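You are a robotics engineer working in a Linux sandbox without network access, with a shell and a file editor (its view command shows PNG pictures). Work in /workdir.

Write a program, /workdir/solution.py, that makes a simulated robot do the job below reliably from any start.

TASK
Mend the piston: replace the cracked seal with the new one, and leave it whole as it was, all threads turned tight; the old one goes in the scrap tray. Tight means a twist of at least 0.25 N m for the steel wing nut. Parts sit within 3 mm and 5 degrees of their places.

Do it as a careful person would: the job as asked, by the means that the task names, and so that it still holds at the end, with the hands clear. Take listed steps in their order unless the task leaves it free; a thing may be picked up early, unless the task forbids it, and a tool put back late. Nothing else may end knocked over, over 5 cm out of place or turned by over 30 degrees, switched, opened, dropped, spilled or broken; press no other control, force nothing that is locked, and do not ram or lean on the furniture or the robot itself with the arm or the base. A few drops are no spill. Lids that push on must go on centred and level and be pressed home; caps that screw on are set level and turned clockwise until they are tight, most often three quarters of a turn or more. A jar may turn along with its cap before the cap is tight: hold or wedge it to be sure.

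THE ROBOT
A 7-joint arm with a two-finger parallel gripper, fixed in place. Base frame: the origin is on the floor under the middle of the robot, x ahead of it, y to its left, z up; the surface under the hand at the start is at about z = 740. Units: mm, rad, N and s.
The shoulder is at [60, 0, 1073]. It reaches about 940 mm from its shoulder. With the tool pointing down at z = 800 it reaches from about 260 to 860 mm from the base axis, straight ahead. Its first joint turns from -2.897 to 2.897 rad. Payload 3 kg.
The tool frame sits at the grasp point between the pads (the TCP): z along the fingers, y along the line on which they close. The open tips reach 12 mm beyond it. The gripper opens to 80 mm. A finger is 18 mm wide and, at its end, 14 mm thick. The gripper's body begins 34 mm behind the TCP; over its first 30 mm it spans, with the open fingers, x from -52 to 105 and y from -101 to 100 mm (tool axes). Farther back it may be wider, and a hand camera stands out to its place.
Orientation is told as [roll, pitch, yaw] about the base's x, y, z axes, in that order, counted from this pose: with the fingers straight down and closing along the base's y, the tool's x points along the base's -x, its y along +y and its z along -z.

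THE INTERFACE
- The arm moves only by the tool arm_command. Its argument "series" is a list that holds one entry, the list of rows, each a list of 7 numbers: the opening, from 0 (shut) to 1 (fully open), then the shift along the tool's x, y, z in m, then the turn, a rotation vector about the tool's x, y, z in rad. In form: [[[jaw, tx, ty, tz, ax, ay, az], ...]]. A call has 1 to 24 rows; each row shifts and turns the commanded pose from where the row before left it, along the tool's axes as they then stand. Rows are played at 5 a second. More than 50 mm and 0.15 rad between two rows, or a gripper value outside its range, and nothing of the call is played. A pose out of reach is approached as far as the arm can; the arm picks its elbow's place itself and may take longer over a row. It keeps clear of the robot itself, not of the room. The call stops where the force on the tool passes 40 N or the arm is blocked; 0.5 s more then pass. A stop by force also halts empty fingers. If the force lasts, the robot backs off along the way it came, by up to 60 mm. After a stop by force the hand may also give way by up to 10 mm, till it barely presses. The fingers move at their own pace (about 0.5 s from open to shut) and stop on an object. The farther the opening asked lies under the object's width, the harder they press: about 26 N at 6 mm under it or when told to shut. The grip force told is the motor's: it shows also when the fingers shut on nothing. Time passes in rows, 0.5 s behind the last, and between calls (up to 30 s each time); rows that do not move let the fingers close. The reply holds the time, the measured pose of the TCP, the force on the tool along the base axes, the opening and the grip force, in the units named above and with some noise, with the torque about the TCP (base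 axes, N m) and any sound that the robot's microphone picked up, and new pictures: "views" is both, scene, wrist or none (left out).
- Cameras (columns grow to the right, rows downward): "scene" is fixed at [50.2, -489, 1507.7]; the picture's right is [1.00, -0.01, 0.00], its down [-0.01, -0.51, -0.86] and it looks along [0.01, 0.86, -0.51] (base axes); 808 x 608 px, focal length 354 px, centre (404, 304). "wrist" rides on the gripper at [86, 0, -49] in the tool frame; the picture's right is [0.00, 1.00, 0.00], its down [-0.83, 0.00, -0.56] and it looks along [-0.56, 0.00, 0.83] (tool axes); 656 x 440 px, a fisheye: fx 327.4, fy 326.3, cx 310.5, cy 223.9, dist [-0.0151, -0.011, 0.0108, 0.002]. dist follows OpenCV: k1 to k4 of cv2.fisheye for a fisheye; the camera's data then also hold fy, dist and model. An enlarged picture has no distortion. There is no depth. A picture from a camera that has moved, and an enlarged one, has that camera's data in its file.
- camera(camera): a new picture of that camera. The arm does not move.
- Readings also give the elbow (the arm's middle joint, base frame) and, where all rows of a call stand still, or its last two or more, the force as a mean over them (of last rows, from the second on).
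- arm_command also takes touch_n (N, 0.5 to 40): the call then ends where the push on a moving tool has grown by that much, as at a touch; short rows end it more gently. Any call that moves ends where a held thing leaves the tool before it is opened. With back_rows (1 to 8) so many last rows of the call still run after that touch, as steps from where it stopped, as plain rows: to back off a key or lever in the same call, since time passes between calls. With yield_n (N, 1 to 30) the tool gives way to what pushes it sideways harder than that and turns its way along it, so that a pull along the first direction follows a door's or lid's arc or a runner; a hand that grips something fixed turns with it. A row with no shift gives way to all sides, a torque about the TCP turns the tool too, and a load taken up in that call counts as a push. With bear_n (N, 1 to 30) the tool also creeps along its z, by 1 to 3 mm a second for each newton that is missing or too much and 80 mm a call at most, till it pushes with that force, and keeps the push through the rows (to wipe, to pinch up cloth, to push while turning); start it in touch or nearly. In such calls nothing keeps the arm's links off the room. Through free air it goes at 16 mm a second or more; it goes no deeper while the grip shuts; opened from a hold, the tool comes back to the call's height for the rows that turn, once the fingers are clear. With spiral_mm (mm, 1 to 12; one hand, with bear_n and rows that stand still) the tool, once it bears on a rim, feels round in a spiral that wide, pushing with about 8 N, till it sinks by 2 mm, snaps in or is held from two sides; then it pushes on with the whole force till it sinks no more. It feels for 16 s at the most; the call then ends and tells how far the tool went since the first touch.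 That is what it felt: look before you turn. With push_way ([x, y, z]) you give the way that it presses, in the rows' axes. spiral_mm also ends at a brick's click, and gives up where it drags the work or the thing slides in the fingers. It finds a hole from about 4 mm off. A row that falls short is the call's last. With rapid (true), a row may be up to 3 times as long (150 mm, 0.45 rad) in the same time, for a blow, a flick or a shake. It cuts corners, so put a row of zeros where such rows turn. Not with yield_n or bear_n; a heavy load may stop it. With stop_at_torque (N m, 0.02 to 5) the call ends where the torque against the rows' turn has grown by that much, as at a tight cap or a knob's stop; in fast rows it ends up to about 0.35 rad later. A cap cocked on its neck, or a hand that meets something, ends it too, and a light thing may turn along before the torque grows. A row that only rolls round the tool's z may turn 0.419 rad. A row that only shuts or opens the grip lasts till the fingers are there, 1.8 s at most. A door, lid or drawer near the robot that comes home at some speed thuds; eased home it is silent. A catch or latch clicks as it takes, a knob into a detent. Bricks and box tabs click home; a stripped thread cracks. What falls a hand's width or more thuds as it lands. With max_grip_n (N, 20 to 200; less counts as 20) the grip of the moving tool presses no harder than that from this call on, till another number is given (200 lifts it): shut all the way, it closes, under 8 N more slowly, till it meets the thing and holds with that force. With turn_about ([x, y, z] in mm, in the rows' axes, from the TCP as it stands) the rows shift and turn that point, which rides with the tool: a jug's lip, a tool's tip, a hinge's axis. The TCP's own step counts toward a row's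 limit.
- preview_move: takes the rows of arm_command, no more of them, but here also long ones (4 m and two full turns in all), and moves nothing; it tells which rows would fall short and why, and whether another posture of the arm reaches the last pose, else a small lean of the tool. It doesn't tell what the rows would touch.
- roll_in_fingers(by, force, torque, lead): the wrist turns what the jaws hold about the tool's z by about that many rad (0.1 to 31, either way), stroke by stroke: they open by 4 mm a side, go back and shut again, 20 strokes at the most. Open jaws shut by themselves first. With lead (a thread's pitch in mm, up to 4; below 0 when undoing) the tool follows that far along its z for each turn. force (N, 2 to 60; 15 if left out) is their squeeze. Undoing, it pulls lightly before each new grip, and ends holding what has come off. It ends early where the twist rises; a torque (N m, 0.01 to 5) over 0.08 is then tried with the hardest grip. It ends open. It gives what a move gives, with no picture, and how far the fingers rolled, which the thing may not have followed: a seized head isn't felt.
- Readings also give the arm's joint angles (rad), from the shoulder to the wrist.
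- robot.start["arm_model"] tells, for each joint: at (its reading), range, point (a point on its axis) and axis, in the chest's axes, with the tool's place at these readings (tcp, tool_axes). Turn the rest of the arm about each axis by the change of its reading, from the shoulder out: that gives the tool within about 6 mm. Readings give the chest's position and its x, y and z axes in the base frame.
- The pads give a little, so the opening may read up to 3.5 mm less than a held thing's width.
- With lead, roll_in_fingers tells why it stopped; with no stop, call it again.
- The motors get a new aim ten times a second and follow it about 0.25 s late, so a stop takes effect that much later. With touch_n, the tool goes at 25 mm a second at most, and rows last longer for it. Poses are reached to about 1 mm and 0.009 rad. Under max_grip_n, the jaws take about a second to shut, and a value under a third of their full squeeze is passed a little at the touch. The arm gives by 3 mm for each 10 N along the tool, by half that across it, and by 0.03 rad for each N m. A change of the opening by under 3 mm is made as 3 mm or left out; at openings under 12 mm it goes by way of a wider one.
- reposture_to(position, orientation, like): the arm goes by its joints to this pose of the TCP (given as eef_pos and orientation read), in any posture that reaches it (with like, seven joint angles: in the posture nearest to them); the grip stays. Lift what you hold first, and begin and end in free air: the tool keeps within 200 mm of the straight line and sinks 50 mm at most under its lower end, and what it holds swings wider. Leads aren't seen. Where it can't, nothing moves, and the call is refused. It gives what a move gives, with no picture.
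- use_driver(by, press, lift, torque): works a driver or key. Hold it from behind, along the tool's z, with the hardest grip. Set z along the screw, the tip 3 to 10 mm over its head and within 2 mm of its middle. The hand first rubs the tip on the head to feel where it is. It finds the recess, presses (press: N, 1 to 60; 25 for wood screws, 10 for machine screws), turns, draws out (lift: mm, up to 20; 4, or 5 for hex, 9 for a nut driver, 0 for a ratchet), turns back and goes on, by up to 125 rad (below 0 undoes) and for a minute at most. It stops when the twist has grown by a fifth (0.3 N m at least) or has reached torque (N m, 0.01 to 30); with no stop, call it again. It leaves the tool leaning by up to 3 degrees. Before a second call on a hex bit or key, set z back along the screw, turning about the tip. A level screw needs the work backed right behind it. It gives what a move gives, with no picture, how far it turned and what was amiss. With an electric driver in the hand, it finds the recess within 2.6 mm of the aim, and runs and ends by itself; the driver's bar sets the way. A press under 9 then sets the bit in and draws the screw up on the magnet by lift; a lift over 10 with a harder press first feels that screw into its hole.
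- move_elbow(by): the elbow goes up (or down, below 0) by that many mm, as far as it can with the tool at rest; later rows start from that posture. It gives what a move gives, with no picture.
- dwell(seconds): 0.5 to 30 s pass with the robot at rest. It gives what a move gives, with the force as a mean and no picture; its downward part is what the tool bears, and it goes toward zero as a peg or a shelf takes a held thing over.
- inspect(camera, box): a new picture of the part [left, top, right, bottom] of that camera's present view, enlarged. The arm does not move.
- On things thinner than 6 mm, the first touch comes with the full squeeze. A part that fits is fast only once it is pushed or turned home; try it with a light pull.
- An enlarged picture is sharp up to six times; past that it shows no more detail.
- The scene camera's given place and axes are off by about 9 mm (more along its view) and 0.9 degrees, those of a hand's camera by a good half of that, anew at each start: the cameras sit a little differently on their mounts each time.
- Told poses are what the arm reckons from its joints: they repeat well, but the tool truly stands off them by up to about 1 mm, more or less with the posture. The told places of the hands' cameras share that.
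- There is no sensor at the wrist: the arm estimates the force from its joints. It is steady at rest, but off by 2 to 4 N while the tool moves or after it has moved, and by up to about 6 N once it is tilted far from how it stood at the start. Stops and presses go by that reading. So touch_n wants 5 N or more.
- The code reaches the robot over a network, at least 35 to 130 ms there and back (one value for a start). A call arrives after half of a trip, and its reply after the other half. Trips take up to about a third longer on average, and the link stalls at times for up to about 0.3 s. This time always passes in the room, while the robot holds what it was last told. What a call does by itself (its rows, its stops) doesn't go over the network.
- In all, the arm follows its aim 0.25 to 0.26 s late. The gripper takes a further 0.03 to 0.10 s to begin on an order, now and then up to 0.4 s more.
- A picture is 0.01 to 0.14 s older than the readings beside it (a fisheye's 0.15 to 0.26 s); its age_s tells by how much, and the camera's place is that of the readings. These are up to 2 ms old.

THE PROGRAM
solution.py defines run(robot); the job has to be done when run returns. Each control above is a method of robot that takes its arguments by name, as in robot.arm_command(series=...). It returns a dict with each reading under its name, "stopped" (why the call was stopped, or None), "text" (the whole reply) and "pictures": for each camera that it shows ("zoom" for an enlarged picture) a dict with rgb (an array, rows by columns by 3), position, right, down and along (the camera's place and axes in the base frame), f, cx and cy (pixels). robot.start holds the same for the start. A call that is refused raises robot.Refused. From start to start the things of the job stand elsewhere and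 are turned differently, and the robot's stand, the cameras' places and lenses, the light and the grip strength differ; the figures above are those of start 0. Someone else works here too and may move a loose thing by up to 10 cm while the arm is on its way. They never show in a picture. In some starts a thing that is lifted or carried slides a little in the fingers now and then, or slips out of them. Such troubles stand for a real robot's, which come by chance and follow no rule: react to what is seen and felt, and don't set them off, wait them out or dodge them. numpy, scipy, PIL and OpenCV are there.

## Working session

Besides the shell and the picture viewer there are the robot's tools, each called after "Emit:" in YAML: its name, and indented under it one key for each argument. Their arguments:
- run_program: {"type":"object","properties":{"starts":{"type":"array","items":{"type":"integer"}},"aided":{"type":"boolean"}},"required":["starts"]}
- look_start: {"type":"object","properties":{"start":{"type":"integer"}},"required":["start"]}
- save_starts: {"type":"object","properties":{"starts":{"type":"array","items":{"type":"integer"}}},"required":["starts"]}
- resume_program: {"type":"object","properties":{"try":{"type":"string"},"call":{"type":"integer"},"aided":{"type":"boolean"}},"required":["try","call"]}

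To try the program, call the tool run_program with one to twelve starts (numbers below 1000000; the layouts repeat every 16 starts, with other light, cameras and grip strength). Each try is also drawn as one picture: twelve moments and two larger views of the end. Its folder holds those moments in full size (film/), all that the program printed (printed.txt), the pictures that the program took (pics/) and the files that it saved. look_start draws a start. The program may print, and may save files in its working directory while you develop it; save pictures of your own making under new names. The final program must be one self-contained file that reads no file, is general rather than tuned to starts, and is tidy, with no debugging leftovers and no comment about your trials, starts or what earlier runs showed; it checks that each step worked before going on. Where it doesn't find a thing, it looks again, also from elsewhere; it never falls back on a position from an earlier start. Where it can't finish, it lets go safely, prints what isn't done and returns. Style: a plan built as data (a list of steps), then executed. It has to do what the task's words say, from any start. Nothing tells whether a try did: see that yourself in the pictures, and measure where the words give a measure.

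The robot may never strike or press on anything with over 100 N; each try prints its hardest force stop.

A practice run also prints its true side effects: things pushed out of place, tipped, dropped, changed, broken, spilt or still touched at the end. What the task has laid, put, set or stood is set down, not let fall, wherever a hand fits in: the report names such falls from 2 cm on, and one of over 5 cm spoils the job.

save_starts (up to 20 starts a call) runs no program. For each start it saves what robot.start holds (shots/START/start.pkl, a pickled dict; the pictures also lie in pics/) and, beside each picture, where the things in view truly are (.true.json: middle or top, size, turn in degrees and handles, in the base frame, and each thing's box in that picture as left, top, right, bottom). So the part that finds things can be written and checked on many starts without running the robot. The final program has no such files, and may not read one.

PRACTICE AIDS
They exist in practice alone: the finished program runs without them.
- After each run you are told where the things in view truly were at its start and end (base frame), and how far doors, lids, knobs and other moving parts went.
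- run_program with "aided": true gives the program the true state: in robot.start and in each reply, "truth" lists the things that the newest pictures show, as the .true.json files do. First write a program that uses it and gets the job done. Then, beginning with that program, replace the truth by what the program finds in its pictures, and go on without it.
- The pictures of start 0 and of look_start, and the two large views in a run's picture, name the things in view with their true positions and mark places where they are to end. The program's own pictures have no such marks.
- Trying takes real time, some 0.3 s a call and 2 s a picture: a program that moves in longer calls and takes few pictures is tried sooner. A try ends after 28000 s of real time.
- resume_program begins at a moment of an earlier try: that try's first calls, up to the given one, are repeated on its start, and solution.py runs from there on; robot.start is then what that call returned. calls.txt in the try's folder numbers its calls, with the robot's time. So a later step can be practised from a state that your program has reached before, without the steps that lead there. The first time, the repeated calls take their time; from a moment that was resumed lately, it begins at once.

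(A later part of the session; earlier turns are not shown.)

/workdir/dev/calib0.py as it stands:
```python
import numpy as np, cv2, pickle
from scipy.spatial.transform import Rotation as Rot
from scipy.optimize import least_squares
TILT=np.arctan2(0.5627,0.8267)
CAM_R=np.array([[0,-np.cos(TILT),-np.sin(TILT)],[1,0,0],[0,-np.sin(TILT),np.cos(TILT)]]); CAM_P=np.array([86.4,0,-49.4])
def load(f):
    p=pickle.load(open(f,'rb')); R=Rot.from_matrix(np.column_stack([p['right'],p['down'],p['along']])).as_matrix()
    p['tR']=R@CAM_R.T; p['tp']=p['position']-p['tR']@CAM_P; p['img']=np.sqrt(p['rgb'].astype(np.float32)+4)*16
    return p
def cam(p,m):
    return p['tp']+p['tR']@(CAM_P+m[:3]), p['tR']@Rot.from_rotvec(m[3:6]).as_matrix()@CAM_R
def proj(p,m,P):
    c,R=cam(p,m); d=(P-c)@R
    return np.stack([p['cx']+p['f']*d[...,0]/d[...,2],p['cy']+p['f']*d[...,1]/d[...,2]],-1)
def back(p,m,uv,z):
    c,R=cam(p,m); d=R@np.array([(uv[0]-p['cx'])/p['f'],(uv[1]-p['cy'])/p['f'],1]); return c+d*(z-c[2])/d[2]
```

```bash
cd /workdir; cat > dev/calib1.py <<'EOF'
import sys; sys.path.insert(0,'dev')
from calib0 import *
import calib0
CAM_P[:]=[86,0,-49.3]
USE_EEF = len(sys.argv)<2 or sys.argv[1]=='eef'
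def ld(f):
    p=load(f)
    if USE_EEF: p['tp']=np.array(p['eef'],float)
    g=cv2.GaussianBlur(p['img'],(0,0),1.2); p['gx']=cv2.Sobel(g,-1,1,0)/8; p['gy']=cv2.Sobel(g,-1,0,1)/8
    return p
def match(p,uv,n,L):
    k=np.arange(-L,L+.01,0.5); Q=(uv[:,None]+k[None,:,None]*n[:,None]).astype(np.float32)
    gx=cv2.remap(p['gx'],Q[...,0],Q[...,1],cv2.INTER_LINEAR); gy=cv2.remap(p['gy'],Q[...,0],Q[...,1],cv2.INTER_LINEAR)
    a=np.linalg.norm(gx*n[:,0,None,None]+gy*n[:,1,None,None],axis=2); b=np.linalg.norm(gx*n[:,1,None,None]-gy*n[:,0,None,None],axis=2)
    s=a-2*b; pk=(a[:,1:-1]>a[:,:-2])&(a[:,1:-1]>=a[:,2:])
    sc=np.where(pk,np.maximum(s[:,1:-1],0),0); sc=sc/(sc+3)*np.exp(-(k[1:-1]/L)**2)
    j=sc.argmax(1)+1; i=np.arange(len(uv)); d=a[i,j-1]-2*a[i,j]+a[i,j+1]
    off=k[j]+0.25*(a[i,j-1]-a[i,j+1])/np.minimum(d,-1e-6)
    ok=(sc.max(1)>0)&(s[i,j]>1.2)
    return uv+off[:,None]*n,ok
names=['seal_bot','seal_out','seal_in','flange','sleeve_top','hub_bot','hub_top','hole','plate_bot','sleeve_bot']
D0=np.array([[26,0],[28.5,19],[26.8,19],[22,9],[12.5,34],[11,34],[11,50],[5.2,50],[25,-6],[12.5,9]],float)
def inside(X,D):
    r=np.hypot(X[...,0],X[...,1]); z=X[...,2]; e=.3
    ro=D[0,0]+(D[1,0]-D[0,0])*z/19
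    return ((z>e)&(z<19-e)&(r<ro-e)&((r>ro-1.7+e)|(z<4)))|((z>0)&(z<D[3,1]-e)&(r<D[3,0]-e))|((z>0)&(z<34-e)&(r<D[4,0]-e))|((z>0)&(z<50-e)&(r<11-e))|((z>-6+e)&(z<0)&(r<D[8,0]-e))
def wing(X,yaw):
    x=X[...,0]*np.cos(yaw)+X[...,1]*np.sin(yaw); y=-X[...,0]*np.sin(yaw)+X[...,1]*np.cos(yaw)
    return (abs(y)<3)&(abs(x)<26)&(abs(x)>7)&(X[...,2]>35)&(X[...,2]<63)
def pts(D,ri,an): return np.stack([D[ri,0]*np.cos(an),D[ri,0]*np.sin(an),D[ri,1]],-1)
c=np.sqrt(.5)
TR={1:([730*c+150*c,730*c-150*c],-np.pi/4),9:([980*c,580*c],-np.pi/4),11:([680,-100],-np.pi/2),14:([930*c,630*c],-np.pi/4)}
S=list(TR); V={s:[ld(f'runs/010_start{s}/p{i}.pkl') for i in range(7)] for s in S}
RI=np.repeat(np.arange(len(D0)),96); AN=np.tile(np.arange(96)*2*np.pi/96+.01,len(D0))
def visible(p,m,O,D,yaw):
    X=pts(D,RI,AN); e=cam(p,m)[0]-O; d=e-X; d/=np.linalg.norm(d,axis=1)[:,None]
    Y=X[:,None]+d[:,None]*np.arange(.5,80,.4)[None,:,None]
    return ~(inside(Y,D)|wing(Y,yaw)).any(1)
def normals(p,m,X,T):
    uv=proj(p,m,X); t=proj(p,m,X+.01*T)-uv; t/=np.linalg.norm(t,axis=1)[:,None]; return uv,np.stack([-t[:,1],t[:,0]],1)
TAN=np.stack([-np.sin(AN),np.cos(AN),0*AN],1)
if __name__=='__main__':
    M={};O={}
    for s in S:
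        O[s]=np.array([*TR[s][0],816.]); est=[]
        for p in V[s]:
            v=visible(p,np.zeros(6),O[s],D0,TR[s][1]); uv,n=normals(p,np.zeros(6),O[s]+pts(D0,RI,AN)[v],TAN[v])
            g=np.stack(np.meshgrid(*[np.arange(-10,10.1,.8)]*3),-1).reshape(-1,3)
            Q=np.clip(proj(p,np.zeros(6),O[s]+pts(D0,RI,AN)[v][None]+g[:,None]).round().astype(int),0,655)
            b=(np.round(np.arctan2(n[:,1],n[:,0])/np.pi*8).astype(int))%8; Rs=[]
            for k in range(8):
                cs,sn=np.cos(k*np.pi/8),np.sin(k*np.pi/8)
                r=np.maximum(np.linalg.norm(p['gx']*cs+p['gy']*sn,axis=2)-2*np.linalg.norm(p['gx']*sn-p['gy']*cs,axis=2),0); r=r/(r+3)
                Rs.append(cv2.GaussianBlur(cv2.dilate(r.astype(np.float32),np.ones((5,5))),(0,0),1.5))
            sc=np.array(Rs)[b[None],Q[...,1],Q[...,0]].mean(1); est.append(O[s]+g[sc.argmax()])
        def res(x): return np.concatenate([((O[s]-cam(p,x)[0])@cam(p,x)[1]-(e-cam(p,np.zeros(6))[0])@cam(p,np.zeros(6))[1])*[1,1,.3] for p,e in zip(V[s],est)]+[x[3:]*20])
        r=least_squares(res,np.zeros(6)); M[s]=r.x; print(s,np.round(r.x,4),np.std(r.fun))
    D=D0.copy(); free=np.ones(D.shape,bool); free[1,1]=False
    for L in (10,7,4,3,3):
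        obs=[]
        for si,s in enumerate(S):
            for p in V[s]:
                v=np.where(visible(p,M[s],O[s],D,TR[s][1]))[0]; uv,n=normals(p,M[s],O[s]+pts(D,RI,AN)[v],TAN[v]); q,ok=match(p,uv,n,L)
                obs.append((si,p,v[ok],q[ok],n[ok]))
        def unpack(x):
            D_=D.copy(); D_[free]=x[36:36+free.sum()]; return x[:36].reshape(4,9),D_,x[36+free.sum():].reshape(-1,3)
        def res(x):
            A,D_,J=unpack(x); out=[]
            for k,(si,p,v,q,n) in enumerate(obs):
                out.append(((proj(p,A[si,:6],A[si,6:]+J[k]+pts(D_,RI[v],AN[v]))-q)*n).sum(1))
            return np.concatenate(out+[J.ravel()/.15*.6])
        x0=np.concatenate([np.concatenate([M[s],O[s]]) for s in S]+[D[free],np.zeros(len(obs)*3)])
        r=least_squares(res,x0,loss='soft_l1',f_scale=.5,x_scale='jac',max_nfev=15); A,D,J=unpack(r.x)
        for si,s in enumerate(S): M[s]=A[si,:6]; O[s]=A[si,6:]
        print(L,np.median(abs(r.fun)),J.std(0))
    for s in S: print(s,np.round(M[s],4),np.round(O[s]-[*TR[s][0],816],2))
    for n,d in zip(names,D): print(n,np.round(d,2))
    pickle.dump((M,O,D),open('dev/cal1.pkl','wb'))
EOF
time python3 dev/calib1.py cam; time python3 dev/calib1.py eef
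```

```text
1 [-5.2204e+00  7.1404e+00  7.0676e+00  2.0000e-02  4.6000e-03  4.7000e-03] 0.6971557434499753
9 [-2.99660e+00  7.53000e-02 -1.02915e+01 -8.60000e-03  1.70000e-03
 -5.60000e-03] 0.33672209132464564
11 [ 8.7986e+00 -3.1438e+00 -4.9549e+00 -9.0000e-04  1.3000e-03 -2.3000e-03] 0.3625158378218456
14 [-4.9251e+00 -2.6582e+00  2.6088e+00  4.4000e-03 -3.3000e-03 -6.8000e-03] 0.36841440194862024
10 0.7158108242099859 [0.20605732 0.23997399 0.30309305]
7 0.44504711381647377 [0.20534256 0.15093662 0.20199213]
4 0.299881439524087 [0.17183327 0.14764302 0.58652592]
3 0.2591644654522387 [0.15898631 0.12176715 0.23604087]
3 0.2591156758868599 [0.15375172 0.13245756 0.17735327]
1 [-6.3048e+00  1.5560e+00  7.5101e+00  7.2000e-03  1.4900e-02 -4.1000e-02] [-0.03  0.67 -0.05]
9 [-1.50100e-01  1.56760e+00 -1.02646e+01 -2.40000e-03 -1.37000e-02
  1.20000e-03] [0.51 0.26 0.52]
11 [ 8.5611e+00 -3.6329e+00 -4.4555e+00 -4.0000e-03  4.2000e-03 -2.4000e-03] [-0.72 -0.08  0.71]
14 [-4.5231e+00 -1.6313e+00  3.2550e+00  1.0500e-02 -6.2000e-03 -3.5000e-03] [-0.52 -0.23  0.84]
seal_bot [27.14  1.07]
seal_out [28.5 19. ]
seal_in [26.92 19.07]
flange [22.85 10.06]
sleeve_top [12.03 34.07]
hub_bot [10.99 34.12]
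hub_top [11.04 48.15]
hole [-276.04 -247.89]
plate_bot [26.02 -5.97]
sleeve_bot [12.01 10.15]
1 [-7.1715e+00  4.9065e+00  6.5103e+00  1.0500e-02  1.4200e-02 -2.5000e-03] 0.5530541279062586
9 [-3.0658e+00  8.2230e-01 -9.5428e+00 -5.5000e-03 -1.8000e-03 -3.1000e-03] 0.27443669658290215
11 [ 8.4060e+00 -2.8583e+00 -5.1516e+00 -3.0000e-04  5.0000e-03 -2.0000e-04] 0.21498446531719648
14 [-5.2654e+00 -3.6640e-01  2.7231e+00  1.1800e-02 -6.0000e-04  1.0000e-03] 0.3088217256493234
10 0.6174178060115778 [0.17939317 0.23314576 0.28147507]
7 0.3176478358231778 [0.25009141 0.23354948 0.14985245]
4 0.28057332803467444 [0.12350586 0.12645271 0.14494046]
3 0.2544656873935613 [0.0980168  0.12224848 0.13506316]
3 0.25201904197029207 [0.08556689 0.11827281 0.12001719]
1 [-6.9449e+00  4.0734e+00  7.9450e+00  5.5000e-03  1.5500e-02 -9.0000e-04] [-0.05  0.3  -0.  ]
9 [-4.6840e-01  1.6606e+00 -9.3040e+00 -2.4000e-03 -1.3500e-02  1.2000e-03] [ 0.17 -0.22 -0.06]
11 [ 8.2765e+00 -3.6667e+00 -3.6440e+00 -4.1000e-03  4.2000e-03 -1.8000e-03] [-0.06 -0.39  0.1 ]
14 [-4.8639e+00 -1.4569e+00  3.7524e+00  1.0600e-02 -6.0000e-03 -3.8000e-03] [ 0.26 -0.09  0.61]
seal_bot [27.11  1.19]
seal_out [28.44 19.  ]
seal_in [26.86 19.07]
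flange [22.81 10.08]
sleeve_top [12.   34.03]
hub_bot [10.97 34.09]
hub_top [11.01 48.08]
hole [ 5.13 48.49]
plate_bot [25.97 -5.91]
sleeve_bot [11.98 10.15]
real	0m45.029s
user	0m50.801s
sys	0m5.975s

real	0m38.967s
user	0m41.767s
sys	0m5.639s
```

```bash
cd /workdir; cat > dev/calib2.py <<'EOF'
import sys; sys.path.insert(0,'dev'); sys.argv=sys.argv[:1]
from calib1 import *
M,O,D=pickle.load(open('dev/cal1.pkl','rb'))
def hit(p,m,uv,ax,val,Rf,pf):
    c,R=cam(p,m); d=Rf.T@R@np.array([(uv[0]-p['cx'])/p['f'],(uv[1]-p['cy'])/p['f'],1]); c=Rf.T@(c-pf); return c+d*(val-c[ax])/d[ax]
def draw(p,m,segs,Rf,pf,sc=1):
    im=cv2.resize(p['rgb'][...,::-1],None,fx=sc,fy=sc,interpolation=cv2.INTER_CUBIC).copy()
    for a,b in segs:
        q=(proj(p,m,np.array([a,b],float)@Rf.T+pf)+.5)*sc-.5
        cv2.line(im,tuple((q[0]*16).astype(int)),tuple((q[1]*16).astype(int)),(0,255,0),1,cv2.LINE_AA,4)
    return im
if __name__=='__main__':
    ims=[]
    for s,n in ((11,'fl'),(1,'fr')):
        p=ld(f'runs/010_start{s}/{n}.pkl'); w=p['opening']/2; segs=[]
        for g in (-1,1):
            for x in (-9,9):
                for y in (w,w+10): segs.append(((x,g*y,-12),(x,g*y,3)))
                segs.append(((x,g*w,-12),(x,g*(w+14),-12)))
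            for y in (w,w+10):
                segs.append(((9,g*y,-12),(-9,g*y,-12)))
                t=np.linspace(0,np.pi,13)
                segs+=[((9*np.cos(a),g*y,3+9*np.sin(a)),(9*np.cos(b),g*y,3+9*np.sin(b))) for a,b in zip(t,t[1:])]
        ims.append(draw(p,M[s],segs,p['tR'],p['tp'],1.5)[100:800,150:900])
    p=V[11][5]; Rf=Rot.from_euler('z',-np.pi/2).as_matrix(); segs=[]
    for x in range(-25,26,5): segs.append(((x,-2,34),(x,-2,64)))
    for z in range(34,65,5): segs.append(((-25,-2,z),(25,-2,z)))
    cv2.imwrite('/tmp/v2.png',draw(p,M[11],segs,Rf,O[11],2.5)[800:1450,380:1350])
    cv2.imwrite('/tmp/v.png',np.hstack(ims))
EOF
python3 dev/calib2.py
```

```text
(no output)
```

View /tmp/v.png

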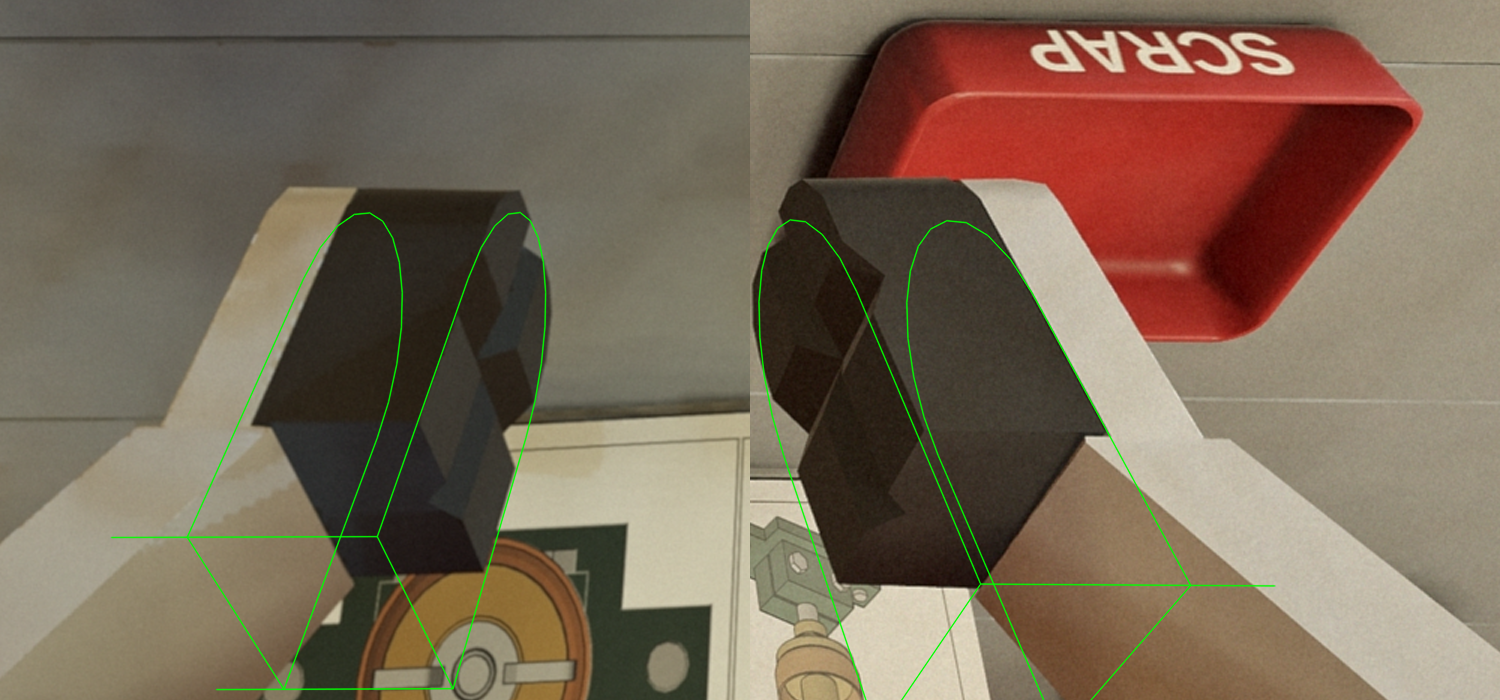

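View /tmp/v2.png

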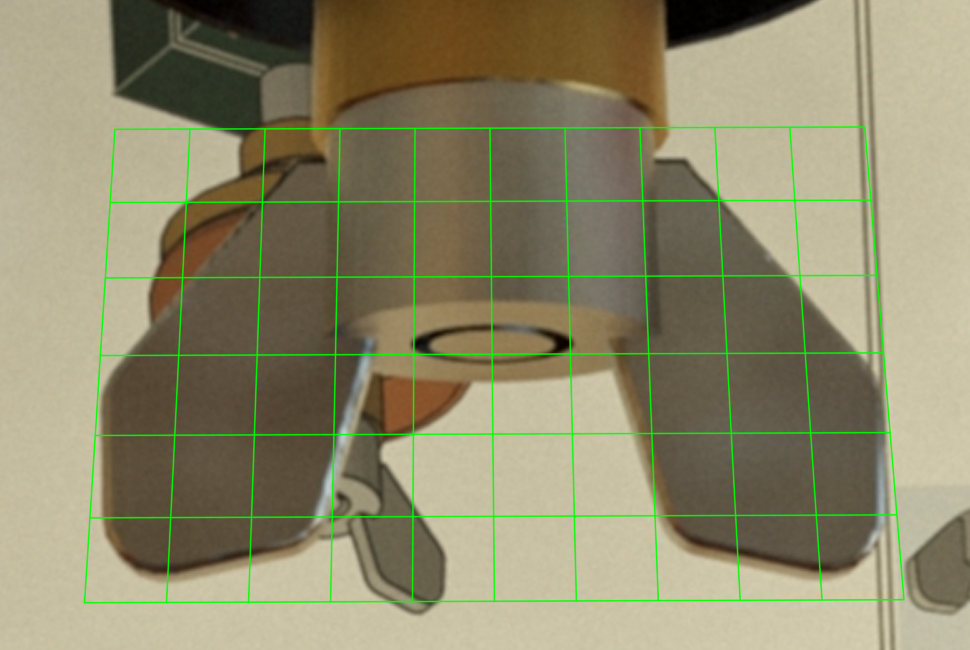

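```bash
cd /workdir; cat > dev/calib3.py <<'EOF'
import sys; sys.path.insert(0,'dev'); sys.argv=sys.argv[:1]
from calib2 import *
def lines(q,w):
    xf,zb,yw,zt,yi,ya,yo=q; L=[]
    for g in (-1,1):
        L+=[((xf,g*(w+yw),zb+.7),(xf,g*(w+yw),7)),      # white/black
            ((-xf,g*(w+.7),zb),(-xf,g*(w+8),zb)),         # back bottom
            ((-xf+.5,g*(w+yi),zb),(-4.5,g*(w+yi),zb)),    # inner back
            ((8,g*(w+.7),zt),(8,g*(w+9.5),zt)),           # tip
            ((xf,g*(w+.7),zb),(xf,g*(w+9.5),zb)),         # crease
            ((xf-1,g*(w+ya),zb),(-xf+2,g*(w+ya),zb)),     # arm/pad
            ((xf,g*(w+yo),zb+.7),(xf,g*(w+yo),7))]        # outer white
    L=np.array(L,float); t=np.linspace(0,1,12)[None,:,None]
    return (L[:,:1]*(1-t)+L[:,1:]*t).reshape(-1,3), np.repeat(L[:,1]-L[:,0],12,0)
F={s:[ld(f'runs/010_start{s}/{n}.pkl') for n in ('fl','fr','fm')] for s in S}
W=lambda p: 40 if p['opening']>70 else p['opening']/2
q=np.array([9,-6,10,11,0,9,14.])
def getobs(q,MM,L,use=3):
    obs=[]
    for s in S:
        for p in F[s][:use]:
            X,T=lines(q,W(p)); uv,n=normals(p,MM[s],X@p['tR'].T+p['tp'],T@p['tR'].T); v=np.where((uv>15).all(1)&(uv<640).all(1))[0]
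            k,ok=match(p,uv[v],n[v],L); obs.append((s,p,v[ok],k[ok],n[v][ok]))
    return obs
def rs(o,q,m):
    s,p,v,k,n=o; return ((proj(p,m,lines(q,W(p))[0][v]@p['tR'].T+p['tp'])-k)*n).sum(1)
for L in (14,10,8,8):
    obs=getobs(q,M,L); r=least_squares(lambda q:np.concatenate([rs(o,q,M[o[0]]) for o in obs]),q,loss='soft_l1'); q=r.x; print(np.round(q,2),np.median(abs(r.fun)))
MM={s:M[s].copy() for s in S}
for L in (8,5,3,3):
    obs=getobs(q,MM,L)
    def res(x): return np.concatenate([rs(o,x[:7],x[7:].reshape(4,6)[S.index(o[0])]) for o in obs]+[((x[7:].reshape(4,6)-[M[s] for s in S])/[.1,.1,.1,.001,.001,.001]).ravel()*.3])
    r=least_squares(res,np.concatenate([q]+[MM[s] for s in S]),loss='soft_l1',f_scale=.5,x_scale='jac'); q=r.x[:7]
    for i,s in enumerate(S): MM[s]=r.x[7:].reshape(4,6)[i]
    print(np.round(q,2),np.median(abs(r.fun)))
np.set_printoptions(suppress=True,linewidth=200)
for o in obs: print(o[0],len(o[2]),np.round([np.median(rs(o,q,MM[o[0]])[o[2]//12==k]) if (o[2]//12==k).any() else 99 for k in range(14)],1))
def tcp_err(m1,m2,X):
    R1=Rot.from_rotvec(m1[3:]).as_matrix();R2=Rot.from_rotvec(m2[3:]).as_matrix()
    return CAM_P+m2[:3]+R2@R1.T@(X-CAM_P-m1[:3])-X
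for use in (2,3):
  obs=getobs(q,MM,4,use)
  for s in S:
    r=least_squares(lambda m:np.concatenate([rs(o,q,m) for o in obs if o[0]==s]),MM[s],loss='soft_l1',f_scale=.5,x_scale='jac')
    print(s,np.round((r.x-M[s])*[1,1,1,1e3,1e3,1e3],2),np.round(tcp_err(M[s],r.x,np.zeros(3)),2),np.round(tcp_err(M[s],r.x,np.array([0,0,80])),2))
EOF
python3 dev/calib3.py
```

```text
[ 8.9  -5.88  9.41 10.16 -0.12  8.27 14.31] 1.6305268930582943
[ 8.82 -5.84  9.43 10.02 -0.1   8.25 14.35] 1.5248116006085963
[ 8.78 -5.83  9.44  9.98 -0.09  8.26 14.37] 1.4628516510761196
[ 8.76 -5.85  9.45  9.94 -0.09  8.25 14.38] 1.502836659845657
[ 8.69 -5.53  9.4  10.15 -0.16  8.26 14.29] 0.49536523980989755
[ 8.69 -5.57  9.37 10.11 -0.18  8.26 14.25] 0.43094352584354956
[ 8.7  -5.6   9.37 10.08 -0.18  8.28 14.24] 0.43579119015775913
[ 8.69 -5.61  9.36 10.07 -0.18  8.28 14.24] 0.44174516346795833
1 26 [-0.1  1.7  2.1  1.3 99.   1.5  0.1 99.  99.  99.  99.  99.  99.  99. ]
1 74 [99.  99.  99.  99.  99.  99.  99.  -0.2  0.2  1.6 -0.1  0.4  0.9  0.5]
1 43 [ 0.1 99.  -1.8 -0.9 -0.4 99.  99.  -0.6  2.4  1.2 99.  -0.7 99.  -0.1]
9 80 [-0.5 -0.  -0.1  0.5 -0.3 -0.4  0.1 99.  99.  99.  99.  99.  99.  99. ]
9 74 [99.  99.  99.  99.  99.  99.  99.  -0.3 -0.2  0.  -0.4  0.1 -0.1  0.3]
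9 160 [ 0.4 -0.2  0.7  0.3 -0.3  0.4 -0.  -0.4 -0.1 -0.5 -0.1  0.2 -1.4 -0.3]
11 79 [-0.9 -0.   0.4 -0.1 -0.1 -0.3 -0.1 99.  99.  99.  99.  99.  99.  99. ]
11 69 [99.  99.  99.  99.  99.  99.  99.   0.1 -0.1  0.8 -0.5 -0.6  0.7  0.1]
11 144 [ 0.2 -0.4  0.4  0.2 -0.3  0.6  0.  -0.4 -0.1 -0.2  0.9 -0.4 -0.3 -0. ]
14 80 [-1.4 -0.3  0.   0.4 -0.3 -0.9  0.2 99.  99.  99.  99.  99.  99.  99. ]
14 69 [99.  99.  99.  99.  99.  99.  99.   0.1 -0.2  0.1  0.8 -1.4  1.4  0.3]
14 135 [-0.4 -0.2  1.2  0.4 -0.2  0.5  1.1 -0.2  0.1 -0.7  0.5 -0.4 -0.6 99. ]
1 [ -0.84  -1.82  -0.   -17.22   0.58  -8.43] [-0.84 -0.45  0.11] [-0.79  0.94  0.09]
9 [-0.7  -0.64 -0.67 -2.64  8.07 -3.64] [-0.23 -0.17  0.02] [0.42 0.04 0.02]
11 [-0.48 -0.71 -0.01 -2.19  3.52 -4.85] [-0.28 -0.14  0.32] [0.   0.04 0.32]
14 [-0.36  0.12  0.29  0.58  4.43  0.23] [-0.16  0.08  0.65] [0.19 0.03 0.65]
1 [ -0.7   -1.31   0.16 -13.74  -3.05  -5.1 ] [-0.85 -0.35 -0.03] [-1.09  0.75 -0.04]
9 [-0.73 -0.33 -0.69 -1.27  8.32 -1.65] [-0.24 -0.12  0.02] [ 0.43 -0.02  0.02]
11 [-0.51 -0.3  -0.09 -0.95  4.01 -1.91] [-0.29 -0.07  0.29] [0.03 0.01 0.29]
14 [-0.4  -0.03  0.22 -0.28  5.12 -0.78] [-0.16  0.05  0.63] [0.25 0.07 0.63]
```

```bash
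cd /workdir; df -h . | tail -1; mkdir -p src; cat > src/a_head.py <<'EOF'
"""Replace the cracked seal of a pump piston that stands in a bench clamp.

The wing nut and the follower are set aside, the cracked seal goes in the scrap
tray, and the new seal, the follower and the nut go back on the rod.  Things are
found by colour in a plan view of the bench and then measured by fitting their
outlines to enlarged pictures of the wrist camera.  Units: mm, rad, N.
"""
from dataclasses import dataclass
from functools import cached_property
from itertools import product

import cv2
import numpy as np
from scipy.spatial.transform import Rotation


class Trouble(Exception):
    """A step did not go as meant; it can be tried again."""


# ---------------------------------------------------------------- geometry

UP = np.array([0.0, 0.0, 1.0])
FINGERS_DOWN = np.diag([-1.0, 1.0, -1.0])
SHOULDER = np.array([60.0, 0.0, 1073.0])
MID_YAW = np.pi / 4         # hand's yaw, from the arm's bearing, with the last joint in mid range
YAW_SWING = 2.6             # usable turn to either side of that


def frame(place=(0, 0, 0), axes=None):
    pose = np.eye(4)
    pose[:3, 3] = place
    if axes is not None:
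        pose[:3, :3] = axes
    return pose


def turn(vector):
    return Rotation.from_rotvec(vector).as_matrix()


def carry(pose, points):
    return points @ pose[:3, :3].T + pose[:3, 3]


def shifted(pose, by):
    return frame(pose[:3, 3] + by, pose[:3, :3])


def nudged(pose, change):
    """The pose shifted by change[:3] and turned about its own origin by change[3:]."""
    return frame(pose[:3, 3] + change[:3], turn(change[3:6]) @ pose[:3, :3])


def unit(vectors):
    return vectors / np.maximum(np.linalg.norm(vectors, axis=-1, keepdims=True), 1e-9)


def heading(angle):
    return np.array([np.cos(angle), np.sin(angle), 0.0])


def wrap(angle, period=2 * np.pi):
    return (angle + period / 2) % period - period / 2


def apart(a, b):
    """Distance in plan."""
    return np.linalg.norm(np.asarray(a)[..., :2] - np.asarray(b)[..., :2], axis=-1)


def bearing(place):
    return np.arctan2(place[1] - SHOULDER[1], place[0] - SHOULDER[0])


def swing(a, b):
    """The shortest rotation vector that takes direction a to direction b."""
    across = np.cross(a, b)
    return unit(across) * np.arctan2(np.linalg.norm(across), a @ b)


def yaw_of(pose):
    return np.arctan2(pose[1, 0], pose[0, 0])


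def tilt_of(pose):
    return np.linalg.norm(swing(pose[:3, 2], UP))


def tool_pose(place, yaw, lean=(0, 0, 0)):
    return frame(place, turn(lean) @ turn(yaw * UP) @ FINGERS_DOWN)


def yaw_and_lean(tool):
    """The inverse of tool_pose, with the yaw counted as the last joint reaches it."""
    lean = swing(-UP, tool[:3, 2])
    middle = bearing(tool[:3, 3]) + MID_YAW
    return middle + wrap(yaw_of(turn(-lean) @ tool[:3, :3] @ FINGERS_DOWN) - middle), lean


def in_reach(tool):
    flange = tool[:3, 3] - 207 * tool[:3, 2] - SHOULDER
    wrist = flange - 88 * unit(flange - (flange @ tool[:3, 2]) * tool[:3, 2])
    twist = yaw_and_lean(tool)[0] - bearing(tool[:3, 3]) - MID_YAW
    return np.linalg.norm(wrist) < 708 and apart(tool[:3, 3], SHOULDER) > 270 and abs(twist) < YAW_SWING


def grid(*spans):
    """All combinations of values from -span to span, for each (span, step)."""
    axes = [np.arange(-np.floor(span / step), np.floor(span / step) + 1) * step for span, step in spans]
    return np.stack(np.meshgrid(*axes, indexing="ij"), -1).reshape(-1, len(spans))


EOF
cat > src/b_shapes.py <<'EOF'
# ------------------------------------------------------------------ shapes

class Shape:
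    """A rigid thing: outlines (r, z) turned about z, straight edges, solid blocks and a pair of wings."""

    CELL, FLOOR = 0.1, -60.0    # of the (r, z) sections

    def __init__(self, outlines=(), wires=(), blocks=(), wing=None, spacing=1.5):
        self.outlines = [np.array(outline, float) for outline in outlines]
        self.blocks = np.array(blocks, float).reshape(-1, 2, 3)
        self.wing = None if wing is None else np.array(wing, float)
        self.wires = list(wires)
        self.spacing = spacing
        if wing is not None:
            for side, face in product((-1, 1), (-WING_HALF, WING_HALF)):
                corners = [(side * x, face, z) for x, z in wing]
                self.wires += zip(corners, corners[1:])

    def _section(self, outlines):
        mask = np.zeros((1400, 320), np.uint8)
        for outline in outlines:
            cv2.fillPoly(mask, [np.round((outline - [0, self.FLOOR]) / self.CELL).astype(np.int32)], 1)
        return cv2.erode(mask, np.ones((7, 7), np.uint8)) > 0

    @cached_property
    def _sections(self):
        return self._section(self.outlines), self._section([] if self.wing is None else [self.wing])

    def solid(self, points):
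        """Whether each point lies within the thing."""
        x, y, z = np.moveaxis(points, -1, 0)
        inside = np.zeros(x.shape, bool)
        if self.outlines:
            body, wing = self._sections
            row = np.clip((z - self.FLOOR) / self.CELL + 0.5, 0, body.shape[0] - 1).astype(int)
            radius, span = (np.minimum(r / self.CELL + 0.5, body.shape[1] - 1).astype(int)
                            for r in (np.hypot(x, y), abs(x)))
            inside = body[row, radius] | wing[row, span] & (abs(y) < WING_HALF)
        for low, high in self.blocks:
            inside |= ((points > low) & (points < high)).all(-1)
        return inside

    def distance(self, points):
        """From each point to the nearest block."""
        points = points[..., None, :]
        beyond = np.maximum(np.maximum(self.blocks[:, 0] - points, points - self.blocks[:, 1]), 0)
        return np.linalg.norm(beyond, axis=-1).min(-1)

    def _along(self, a, b):
        a, b = np.array(a, float), np.array(b, float)
        count = max(1, round(np.linalg.norm(b - a) / self.spacing))
        return a + np.outer((np.arange(count) + 0.5) / count, b - a), np.tile(unit(b - a), (count, 1))

    @cached_property
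    def creases(self):
        """Points on the sharp edges, and the edges' directions there."""
        pieces = [self._along(a, b) for a, b in self.wires]
        for radius, z in (corner for outline in self.outlines for corner in outline if corner[0] > 0):
            angle = np.linspace(0, 2 * np.pi, round(2 * np.pi * radius / self.spacing), endpoint=False)
            ring = np.column_stack([np.cos(angle), np.sin(angle), 0 * angle])
            pieces.append((radius * ring + z * UP, np.cross(UP, ring)))
        return [np.vstack(column) for column in zip(*pieces)]

    def edges(self, eye):
        """The sharp edges and the contours of the round walls, as seen from this place."""
        pieces = [self.creases]
        for outline in self.outlines:
            for (r0, z0), (r1, z1) in zip(outline, outline[1:]):
                if z1 - z0 < 3:
                    continue
                cosine = (r0 + (r1 - r0) * (eye[2] - z0) / (z1 - z0)) / max(np.hypot(*eye[:2]), 1e-6)
                for side in (-1, 1) if abs(cosine) < 1 else ():
                    way = heading(np.arctan2(eye[1], eye[0]) + side * np.arccos(cosine))
                    pieces.append(self._along(r0 * way + z0 * UP, r1 * way + z1 * UP))
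        return [np.vstack(column) for column in zip(*pieces)]


def lifted(outline, by):
    return [(r, z + by) for r, z in outline]


def rectangle(half_x, half_y, z, corner=0.0):
    """The four sides as wires, without the rounded corners."""
    x, y = half_x - corner, half_y - corner
    return ([((-x, s * half_y, z), (x, s * half_y, z)) for s in (-1, 1)]
            + [((s * half_x, -y, z), (s * half_x, y, z)) for s in (-1, 1)])


def mirrored(blocks):
    """The blocks and their mirror images across y = 0."""
    return list(blocks) + [((x0, -y1, z0), (x1, -y0, z1)) for (x0, y0, z0), (x1, y1, z1) in blocks]


def hand(opening):
    """The gripper in the tool frame: fingers, body, the boxes on its flanks and the wrist."""
    y = opening / 2
    fingers = [((-9, y, -6), (9, y + 14.5, 12)), ((-9, y + 8, -16), (9, y + 27, -6)),
               ((-9, y + 16, -34), (9, y + 40, -16))]
    return Shape(blocks=mirrored(fingers) + [
        ((-24, -101, -55), (24, 101, -34)), ((-33, -104, -105), (33, 104, -55)),
        ((-52, -20, -95), (-20, 20, -38)), ((-80, -80, -220), (80, 80, -105))])


def pads(opening):
    """The edges of the two finger pads that face the wrist camera."""
    wires = []
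    for side in (-1, 1):
        edges = [((8.7, 9.36, -4.9), (8.7, 9.36, 7)), ((8.7, 14.24, -4.9), (8.7, 14.24, 7)),
                 ((8, 0.7, 10.07), (8, 9.5, 10.07)), ((8.7, 0.7, -5.6), (8.7, 9.5, -5.6)),
                 ((-8.7, 0.7, -5.6), (-8.7, 8, -5.6)), ((-8.2, -0.18, -5.6), (-4.5, -0.18, -5.6)),
                 ((7.7, 8.28, -5.6), (-6.7, 8.28, -5.6))]
        wires += [[(x, side * (opening / 2 + y), z) for x, y, z in edge] for edge in edges]
    return Shape(wires=wires, spacing=0.8)


# Heights on the piston count from the top of the backing plate, those of a part from its foot.
WING_HALF = 2.0
WING = [(11, 2.2), (13, 2.2), (24, 15), (24.8, 17.5), (24, 25), (22.5, 27.4), (20, 28.1),
        (12.5, 26.6), (11, 25.2), (8, 14)]
NUT_OUTLINE = [(5.15, 0), (11, 0), (11, 14), (5.15, 14)]
FOLLOWER_OUTLINE = [(5.8, 0), (22.85, 0), (22.85, 6), (12, 6), (12, 30), (5.8, 30)]
SEAL_OUTLINE = [(6, 0), (27, 0), (28.45, 19), (26.85, 19), (24.5, 4), (6, 4)]
ROD_OUTLINE = [(0, -6), (25.95, -6), (25.95, 0), (4.9, 0), (4.9, 47.5), (3.9, 48.5), (0, 48.5)]
ROD_TOP = 48.5
PLATE_OVER_BENCH = 76.0
THREAD_PITCH, THREAD_LENGTH = 1.5, 9.0
TRAY_HALF, TRAY_HEIGHT, TRAY_FLOOR = np.array([65.0, 55.0]), 28.0, 4.0

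CAMERA_BLOCK = Shape(blocks=[((30, -24, -105), (106, 24, -34))])
ROD = Shape([ROD_OUTLINE])
PISTON = Shape([ROD_OUTLINE, SEAL_OUTLINE, lifted(FOLLOWER_OUTLINE, 4), lifted(NUT_OUTLINE, 34)],
               wing=lifted(WING, 34))
TRAY = Shape(wires=rectangle(*TRAY_HALF, 26, corner=14) + rectangle(*TRAY_HALF - 4, 1, corner=14),
             blocks=[((-60, -50, 2), (60, 50, 25))], spacing=3.0)


EOF
cat > src/c_vision.py <<'EOF'
# ---------------------------------------------------------------- pictures

class View:
    """One picture of the wrist camera, with the pose that the tool had."""

    def __init__(self, picture, tool):
        self.picture, self.tool = picture, tool
        self.centre = np.array([picture["cx"], picture["cy"]])
        self.focal = np.array([picture["f"], picture.get("fy", picture["f"])])
        self.size = np.array(picture["rgb"].shape[1::-1])
        self._responses = {}

    def pixels(self, points):
        """Where points, given in the camera's frame, fall in the picture."""
        flat = points[..., :2] / np.maximum(points[..., 2:], 1e-3)
        if self.picture.get("model") == "fisheye":
            radius = np.maximum(np.linalg.norm(flat, axis=-1, keepdims=True), 1e-9)
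            angle = np.arctan(radius)
            flat = flat / radius * angle * np.polyval([*self.picture["dist"][::-1], 1], angle ** 2)
        return self.centre + self.focal * flat

    def shows(self, pixels, margin=4):
        return ((pixels > margin) & (pixels < self.size - 1 - margin)).all(-1)

    def project(self, points, tangents):
        """The pixels of edge points and the edges' normals in the picture."""
        pixels = self.pixels(points)
        along = unit(self.pixels(points + 0.01 * tangents) - pixels)
        return pixels, along[:, ::-1] * [-1, 1]

    @cached_property
    def slopes(self):
        tone = cv2.GaussianBlur(16 * np.sqrt(self.picture["rgb"].astype(np.float32) + 4), (0, 0), 1.3)
        return cv2.Sobel(tone, -1, 1, 0) / 8, cv2.Sobel(tone, -1, 0, 1) / 8

    @staticmethod
    def _contrast(slope_x, slope_y, nx, ny):
        """The change of colour along a normal, and a rating from 0 to 1 as an edge with that normal."""
        across = np.sqrt(((slope_x * nx + slope_y * ny) ** 2).sum(-1))
        along = np.sqrt(((slope_x * ny - slope_y * nx) ** 2).sum(-1))
        clear = np.maximum(across - 2 * along - 0.4, 0)
        return across, clear / (clear + 2)

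    def response(self, slack):
        """For eight directions, how clear an edge lies within `slack` pixels of each pixel."""
        if slack not in self._responses:
            disc = cv2.getStructuringElement(cv2.MORPH_ELLIPSE, (2 * slack + 1,) * 2)
            angles = np.arange(8, dtype=np.float32) * np.float32(np.pi / 8)
            ratings = [self._contrast(*self.slopes, np.cos(a), np.sin(a))[1] for a in angles]
            self._responses[slack] = np.pad(
                [cv2.GaussianBlur(cv2.dilate(rating, disc), (0, 0), 0.7 * slack) for rating in ratings],
                ((0, 0), (1, 1), (1, 1)))
        return self._responses[slack]

    def nearest_edges(self, pixels, normals, reach):
        """For each point, the offset along its normal to the best edge within reach, and its rating."""
        steps = np.arange(-np.ceil(reach) - 0.5, np.ceil(reach) + 0.6, 0.5)
        probe = (pixels[:, None] + steps[:, None] * normals[:, None]).astype(np.float32)
        slopes = [cv2.remap(slope, probe, None, cv2.INTER_LINEAR) for slope in self.slopes]
        across, rating = self._contrast(*slopes, normals[:, :1, None], normals[:, 1:, None])
        before, here, after = across[:, :-2], across[:, 1:-1], across[:, 2:]
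        rating = rating[:, 1:-1] * ((here > before) & (here >= after))
        best = np.arange(len(pixels)), (rating * np.exp(-(steps[1:-1] / reach) ** 2)).argmax(1)
        bend = np.minimum((before - 2 * here + after)[best], -1e-6)
        return steps[1:-1][best[1]] + np.clip(0.25 * (before - after)[best] / bend, -0.5, 0.5), rating[best]


def visible_edges(shape, pose, view, screens=()):
    """The shape's edges that the view shows; the poses of shape and screens are in the camera's frame."""
    points, tangents = shape.edges(np.linalg.inv(pose)[:3, 3])
    seen = carry(pose, points)
    rays = seen[:, None] - unit(seen)[:, None] * (0.6 + np.arange(110)[:, None] ** 1.3 * 0.2)
    keep = view.shows(view.pixels(seen)) & (seen[:, 2] > 20)
    for body, place in [(shape, pose), *screens]:
        keep[keep] = ~body.solid(carry(np.linalg.inv(place), rays[keep])).any(1)
    return points[keep], tangents[keep]


def rate_shifts(shape, pose, view, screens, shifts, step):
    """How well the shape's edges agree with the picture under each shift (all in the camera's frame)."""
    points, tangents = visible_edges(shape, pose, view, screens)
    if len(points) < 20:
        return np.zeros(len(shifts))
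    some = np.linspace(0, len(points) - 1, min(len(points), 160)).astype(int)
    points = carry(pose, points[some])
    normals = view.project(points, tangents[some] @ pose[:3, :3].T)[1]
    direction = np.round(np.arctan2(normals[:, 1], normals[:, 0]) * 8 / np.pi).astype(int) % 8
    response = view.response(max(1, round(0.45 * step * view.focal[0] / pose[2, 3])))
    ratings = []
    for batch in np.array_split(shifts, 1 + len(shifts) // 4000):
        pixels = np.clip(view.pixels(points + batch[:, None]) + 1.5, 0, view.size + 1).astype(int)
        ratings.append(response[direction, pixels[..., 1], pixels[..., 0]].mean(1))
    return np.concatenate(ratings)


def adjust(sightings, poses, spread, reaches):
    """Find the parameters x for which the shapes lie best on the pictures' edges.

    sightings holds (shape, view, screens); poses(x) gives each shape's pose in its camera's frame;
    spread is how far each parameter may be off.  Returns x and, for each sighting, the share of
    the shape's edges that was found.
    """
    spread = np.asarray(spread, float)
    x, free = np.zeros(len(spread)), np.flatnonzero(spread)
    edges = [visible_edges(shape, pose, view, screens)
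             for (shape, view, screens), pose in zip(sightings, poses(x))]
    if min(len(points) for points, _ in edges) < 20:
        return x, np.zeros(len(sightings))
    for reach in np.repeat(reaches, 2):
        normal, pull, found = np.diag(spread[free] ** -2.0), -x[free] / spread[free] ** 2, []
        variants = [poses(x + 1e-4 * np.eye(len(x))[k]) for k in free]
        for i, pose in enumerate(poses(x)):
            view, (points, tangents) = sightings[i][1], edges[i]
            scale = view.focal[0] / pose[2, 3]
            pixels, normals = view.project(carry(pose, points), tangents @ pose[:3, :3].T)
            window = max(reach * scale, 1.5)
            offset, rating = view.nearest_edges(pixels, normals, window)
            slope = np.column_stack([((view.pixels(carry(other[i], points)) - pixels) * normals).sum(1) / 1e-4
                                     for other in variants])
            weight = rating / (1 + (2.5 * offset / window) ** 2) / (0.6 * window) ** 2
            normal += slope.T @ (weight[:, None] * slope)
            pull += slope.T @ (weight * offset)
            found.append(np.mean((rating > 0.2) & (abs(offset) < max(0.3 * scale, 1.0))))
        x[free] += np.linalg.solve(normal, pull)
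    return x, np.array(found)


def match(shape, view, camera, guesses, shifts, step, spread, screens=()):
    """The pose near one of the guesses that explains the view best, and the share of edges found."""
    into_camera = np.linalg.inv(camera)
    screens = [(body, into_camera @ place) for body, place in screens]
    leads = []
    for guess in guesses:
        ratings = rate_shifts(shape, into_camera @ guess, view, screens, shifts @ camera[:3, :3], step)
        for _ in range(3):
            best = ratings.argmax()
            leads.append((ratings[best], shifted(guess, shifts[best])))
            ratings[np.linalg.norm(shifts - shifts[best], axis=1) < 1.9 * step] = -1
    fits = []
    for _, lead in sorted(leads, key=lambda lead: -lead[0])[:max(3, len(guesses) // 4)]:
        x, found = adjust([(shape, view, screens)], lambda x: [into_camera @ nudged(lead, x)], spread,
                          (1.2 * step, 0.7 * step, 0.6, 0.4))
        fits.append((nudged(lead, x), found[0]))
    return max(fits, key=lambda fit: fit[1])


EOF
cat > dev/h.py <<'EOF'
import sys, pickle, time, glob, json
sys.path.insert(0,'/workdir/dev')
src=''.join(open(f).read() for f in sorted(glob.glob('/workdir/src/*.py')))
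exec(compile(src,'/tmp/all.py','exec')); open('/tmp/all.py','w').write(src)
np.set_printoptions(suppress=True,linewidth=200,precision=2)
TILT=np.arctan2(0.562,0.827)
NOM=frame([86,0,-49.3],np.array([[0,-np.cos(TILT),-np.sin(TILT)],[1,0,0],[0,-np.sin(TILT),np.cos(TILT)]]))
def ld(f):
    p=pickle.load(open(f,'rb')); R=Rotation.from_matrix(np.column_stack([p['right'],p['down'],p['along']])).as_matrix()
    return View(p,frame(p['eef'],R@NOM[:3,:3].T))
def overlay(view,camera,shape,pose,screens=(),size=None):
    ic=np.linalg.inv(camera); pts,t=visible_edges(shape,ic@pose,view,[(b,ic@p) for b,p in screens])
    im=view.picture['rgb'][...,::-1].copy()
    if len(pts):
        px,n=view.project(carry(ic@pose,pts),t@(ic@pose)[:3,:3].T); sc=view.focal[0]/(ic@pose)[2,3]
        off,r=view.nearest_edges(px,n,max(.4*sc,1.5))
        for q,o,rr in zip(px,off,r): cv2.circle(im,tuple((q*16).astype(int)),24,(0,255,0) if rr>.2 and abs(o)<max(.3*sc,1) else (255,0,255),-1,cv2.LINE_AA,4)
    return im if size is None else cv2.resize(im,(size,size),interpolation=cv2.INTER_AREA)
def montage(ims,cols,f='/tmp/v.png'):
    ims=list(ims)+[np.zeros_like(ims[0])]*(-len(ims)%cols)
    cv2.imwrite(f,np.vstack([np.hstack(ims[i:i+cols]) for i in range(0,len(ims),cols)]))
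EOF
cat > dev/t2.py <<'EOF'
exec(open('/workdir/dev/h.py').read())
M,O,D=pickle.load(open('dev/cal1.pkl','rb')); ims=[]; out={}
for s,yaw in ((1,-np.pi/4),(9,-np.pi/4),(11,-np.pi/2),(14,-np.pi/4)):
    t=time.time()
    F=[ld(f'runs/010_start{s}/{n}.pkl') for n in ('fl','fr')]; P=pads(80)
    sh=grid((16,1),(16,1),(16,1))
    r=sum(rate_shifts(P,np.linalg.inv(NOM),v,[],sh,1.0) for v in F); m0=np.linalg.inv(shifted(np.linalg.inv(NOM),sh[r.argmax()]))
    x,f=adjust([(P,v,[]) for v in F],lambda x:[np.linalg.inv(m0)@nudged(np.eye(4),x)]*2,[3,3,3,.015,.015,.015],(1.5,1,.6,.4))
    m=np.linalg.inv(np.linalg.inv(m0)@nudged(np.eye(4),x))
    desc=lambda m:np.r_[m[:3,3]-NOM[:3,3],Rotation.from_matrix(m[:3,:3]@NOM[:3,:3].T).as_rotvec()*1000]
    print(s,'F',desc(m),f,r.max(),M[s]*[1,1,1,1e3,1e3,1e3],time.time()-t)
    V=[ld(f'runs/010_start{s}/p{i}.pkl') for i in range(7)]; V+=[ld(f'runs/010_start{s}/fm.pkl')]
    for v in V:
        t=time.time(); g=frame(O[s]+[3,-4,2],turn((yaw+.05)*UP))
        p,q=match(PISTON,v,v.tool@m,[g],grid((8,1.5),(8,1.5),(8,1.5)),1.5,[3,3,3,0,0,.2],[(hand(80),v.tool)])
        print('   ',p[:3,3]-O[s],round(yaw_of(p)-yaw,3),round(q,2),round(time.time()-t,2))
    V=V[:7]; p=frame(O[s],turn(yaw*UP))
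    mm=lambda x:np.linalg.inv(np.linalg.inv(m)@nudged(np.eye(4),x))
    x,f=adjust([(P,v,[]) for v in F]+[(PISTON,v,[]) for v in V],lambda x:[np.linalg.inv(mm(x))]*2+[np.linalg.inv(v.tool@mm(x))@nudged(p,x[6:]) for v in V],[2,2,2,.015,.015,.015,3,3,3,0,0,.2],(1.5,1,.6,.4))
    print('  joint',desc(mm(x)),nudged(p,x[6:])[:3,3],x[11],f); out[s]=mm(x)
    ims+=[overlay(F[0],mm(x),P,np.eye(4),size=400),overlay(V[0],V[0].tool@mm(x),PISTON,nudged(p,x[6:]),size=400)]
montage(ims,4); pickle.dump(out,open('dev/mounts.pkl','wb'))
EOF
python3 dev/t2.py
```

```text
/dev/vda        252G  1.7G   80G   3% /
1 F [-7.54  2.81  7.96  1.39  8.88 -9.37] [0.97 0.95] 1.4598126 [-6.94  4.07  7.94  5.52 15.53 -0.86] 0.7621214389801025
    [1.19 1.12 0.11] -0.007 0.76 0.4
    [1.29 0.31 0.02] 0.01 0.74 0.37
    [0.2 1.1 0.4] -0.008 0.77 0.36
    [0.91 0.73 0.36] -0.008 0.74 0.39
    [1.05 1.49 0.39] -0.004 0.75 0.43
    [ 1.33 -0.56  1.02] 0.022 0.69 0.39
    [1.16 1.32 0.  ] -0.006 0.7 0.41
    [1.96 0.83 1.72] 0.018 0.55 0.34
  joint [-7.59  3.09  7.73  4.52 12.63 -9.95] [622.96 411.05 816.34] -0.004709124555952639 [0.95 0.67 0.76 0.74 0.57 0.75 0.47 0.27 0.46]
9 F [-1.1   1.09 -9.86 -4.74 -7.26 -1.97] [0.99 0.94] 1.6541183 [ -0.47   1.66  -9.3   -2.42 -13.54   1.24] 0.7408561706542969
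    [-0.29 -0.39  0.12] 0.015 0.74 0.38
    [-0.07  0.26 -0.07] 0.006 0.79 0.37
    [ 0.03 -0.13 -0.2 ] 0.001 0.79 0.4
    [ 0.03 -0.06  0.12] 0.018 0.76 0.41
    [-0.53 -0.46  0.32] 0.007 0.74 0.41
    [-0.14  0.21 -0.14] 0.039 0.74 0.35
    [-0.32 -0.3   0.13] 0.016 0.69 0.36
    [-0.39  0.66 -1.87] 0.01 0.61 0.32
  joint [ -0.49   1.74  -9.43  -2.31 -13.83   2.39] [693.15 409.86 816.2 ] -0.002661352574143895 [0.99 0.95 0.74 0.74 0.78 0.75 0.76 0.73 0.7 ]
11 F [ 7.96 -4.51 -3.34 -6.46  3.89 -7.6 ] [0.99 0.9 ] 1.6353382 [ 8.28 -3.67 -3.64 -4.06  4.19 -1.8 ] 0.7288758754730225
    [ 0.36 -0.09 -0.16] 0.012 0.72 0.39
    [ 0.01 -0.47 -0.37] 0.007 0.73 0.39
    [-0.09  0.3  -0.45] 0.006 0.75 0.38
    [ 0.41  0.08 -0.31] 0.006 0.72 0.36
    [ 0.3   0.03 -0.21] 0.009 0.72 0.35
    [ 0.57  0.12 -0.32] 0.045 0.67 0.35
    [ 0.31  0.13 -0.48] 0.004 0.7 0.37
    [ 1.54  0.99 -0.83] 0.024 0.52 0.31
  joint [ 8.27 -4.08 -3.4  -5.09  4.23 -4.35] [ 679.92 -100.43  815.83] 0.0033138429565477464 [0.98 0.88 0.68 0.72 0.74 0.7  0.72 0.66 0.72]
14 F [-5.05 -1.91  4.39  9.09 -5.96 -7.85] [0.98 0.89] 1.3194497 [-4.86 -1.46  3.75 10.62 -6.03 -3.83] 0.6468949317932129
    [ 0.04  0.   -0.6 ] 0.014 0.75 0.35
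    [ 0.2  -0.05 -0.63] 0.007 0.78 0.33
    [-0.28 -0.22 -0.91] 0.003 0.78 0.33
    [ 0.13  0.15 -0.75] 0.007 0.72 0.34
    [ 0.11  0.29 -0.68] 0.007 0.77 0.34
    [ 0.08  0.37 -0.46] 0.018 0.69 0.32
    [ 0.11  0.08 -0.74] 0.015 0.7 0.34
    [ 0.18  1.77 -0.91] 0.013 0.51 0.31
  joint [-5.07 -1.77  4.17 11.04 -4.49 -6.91] [657.95 445.23 816.12] 0.005909708656322158 [0.96 0.89 0.76 0.76 0.74 0.72 0.75 0.63 0.7 ]
```

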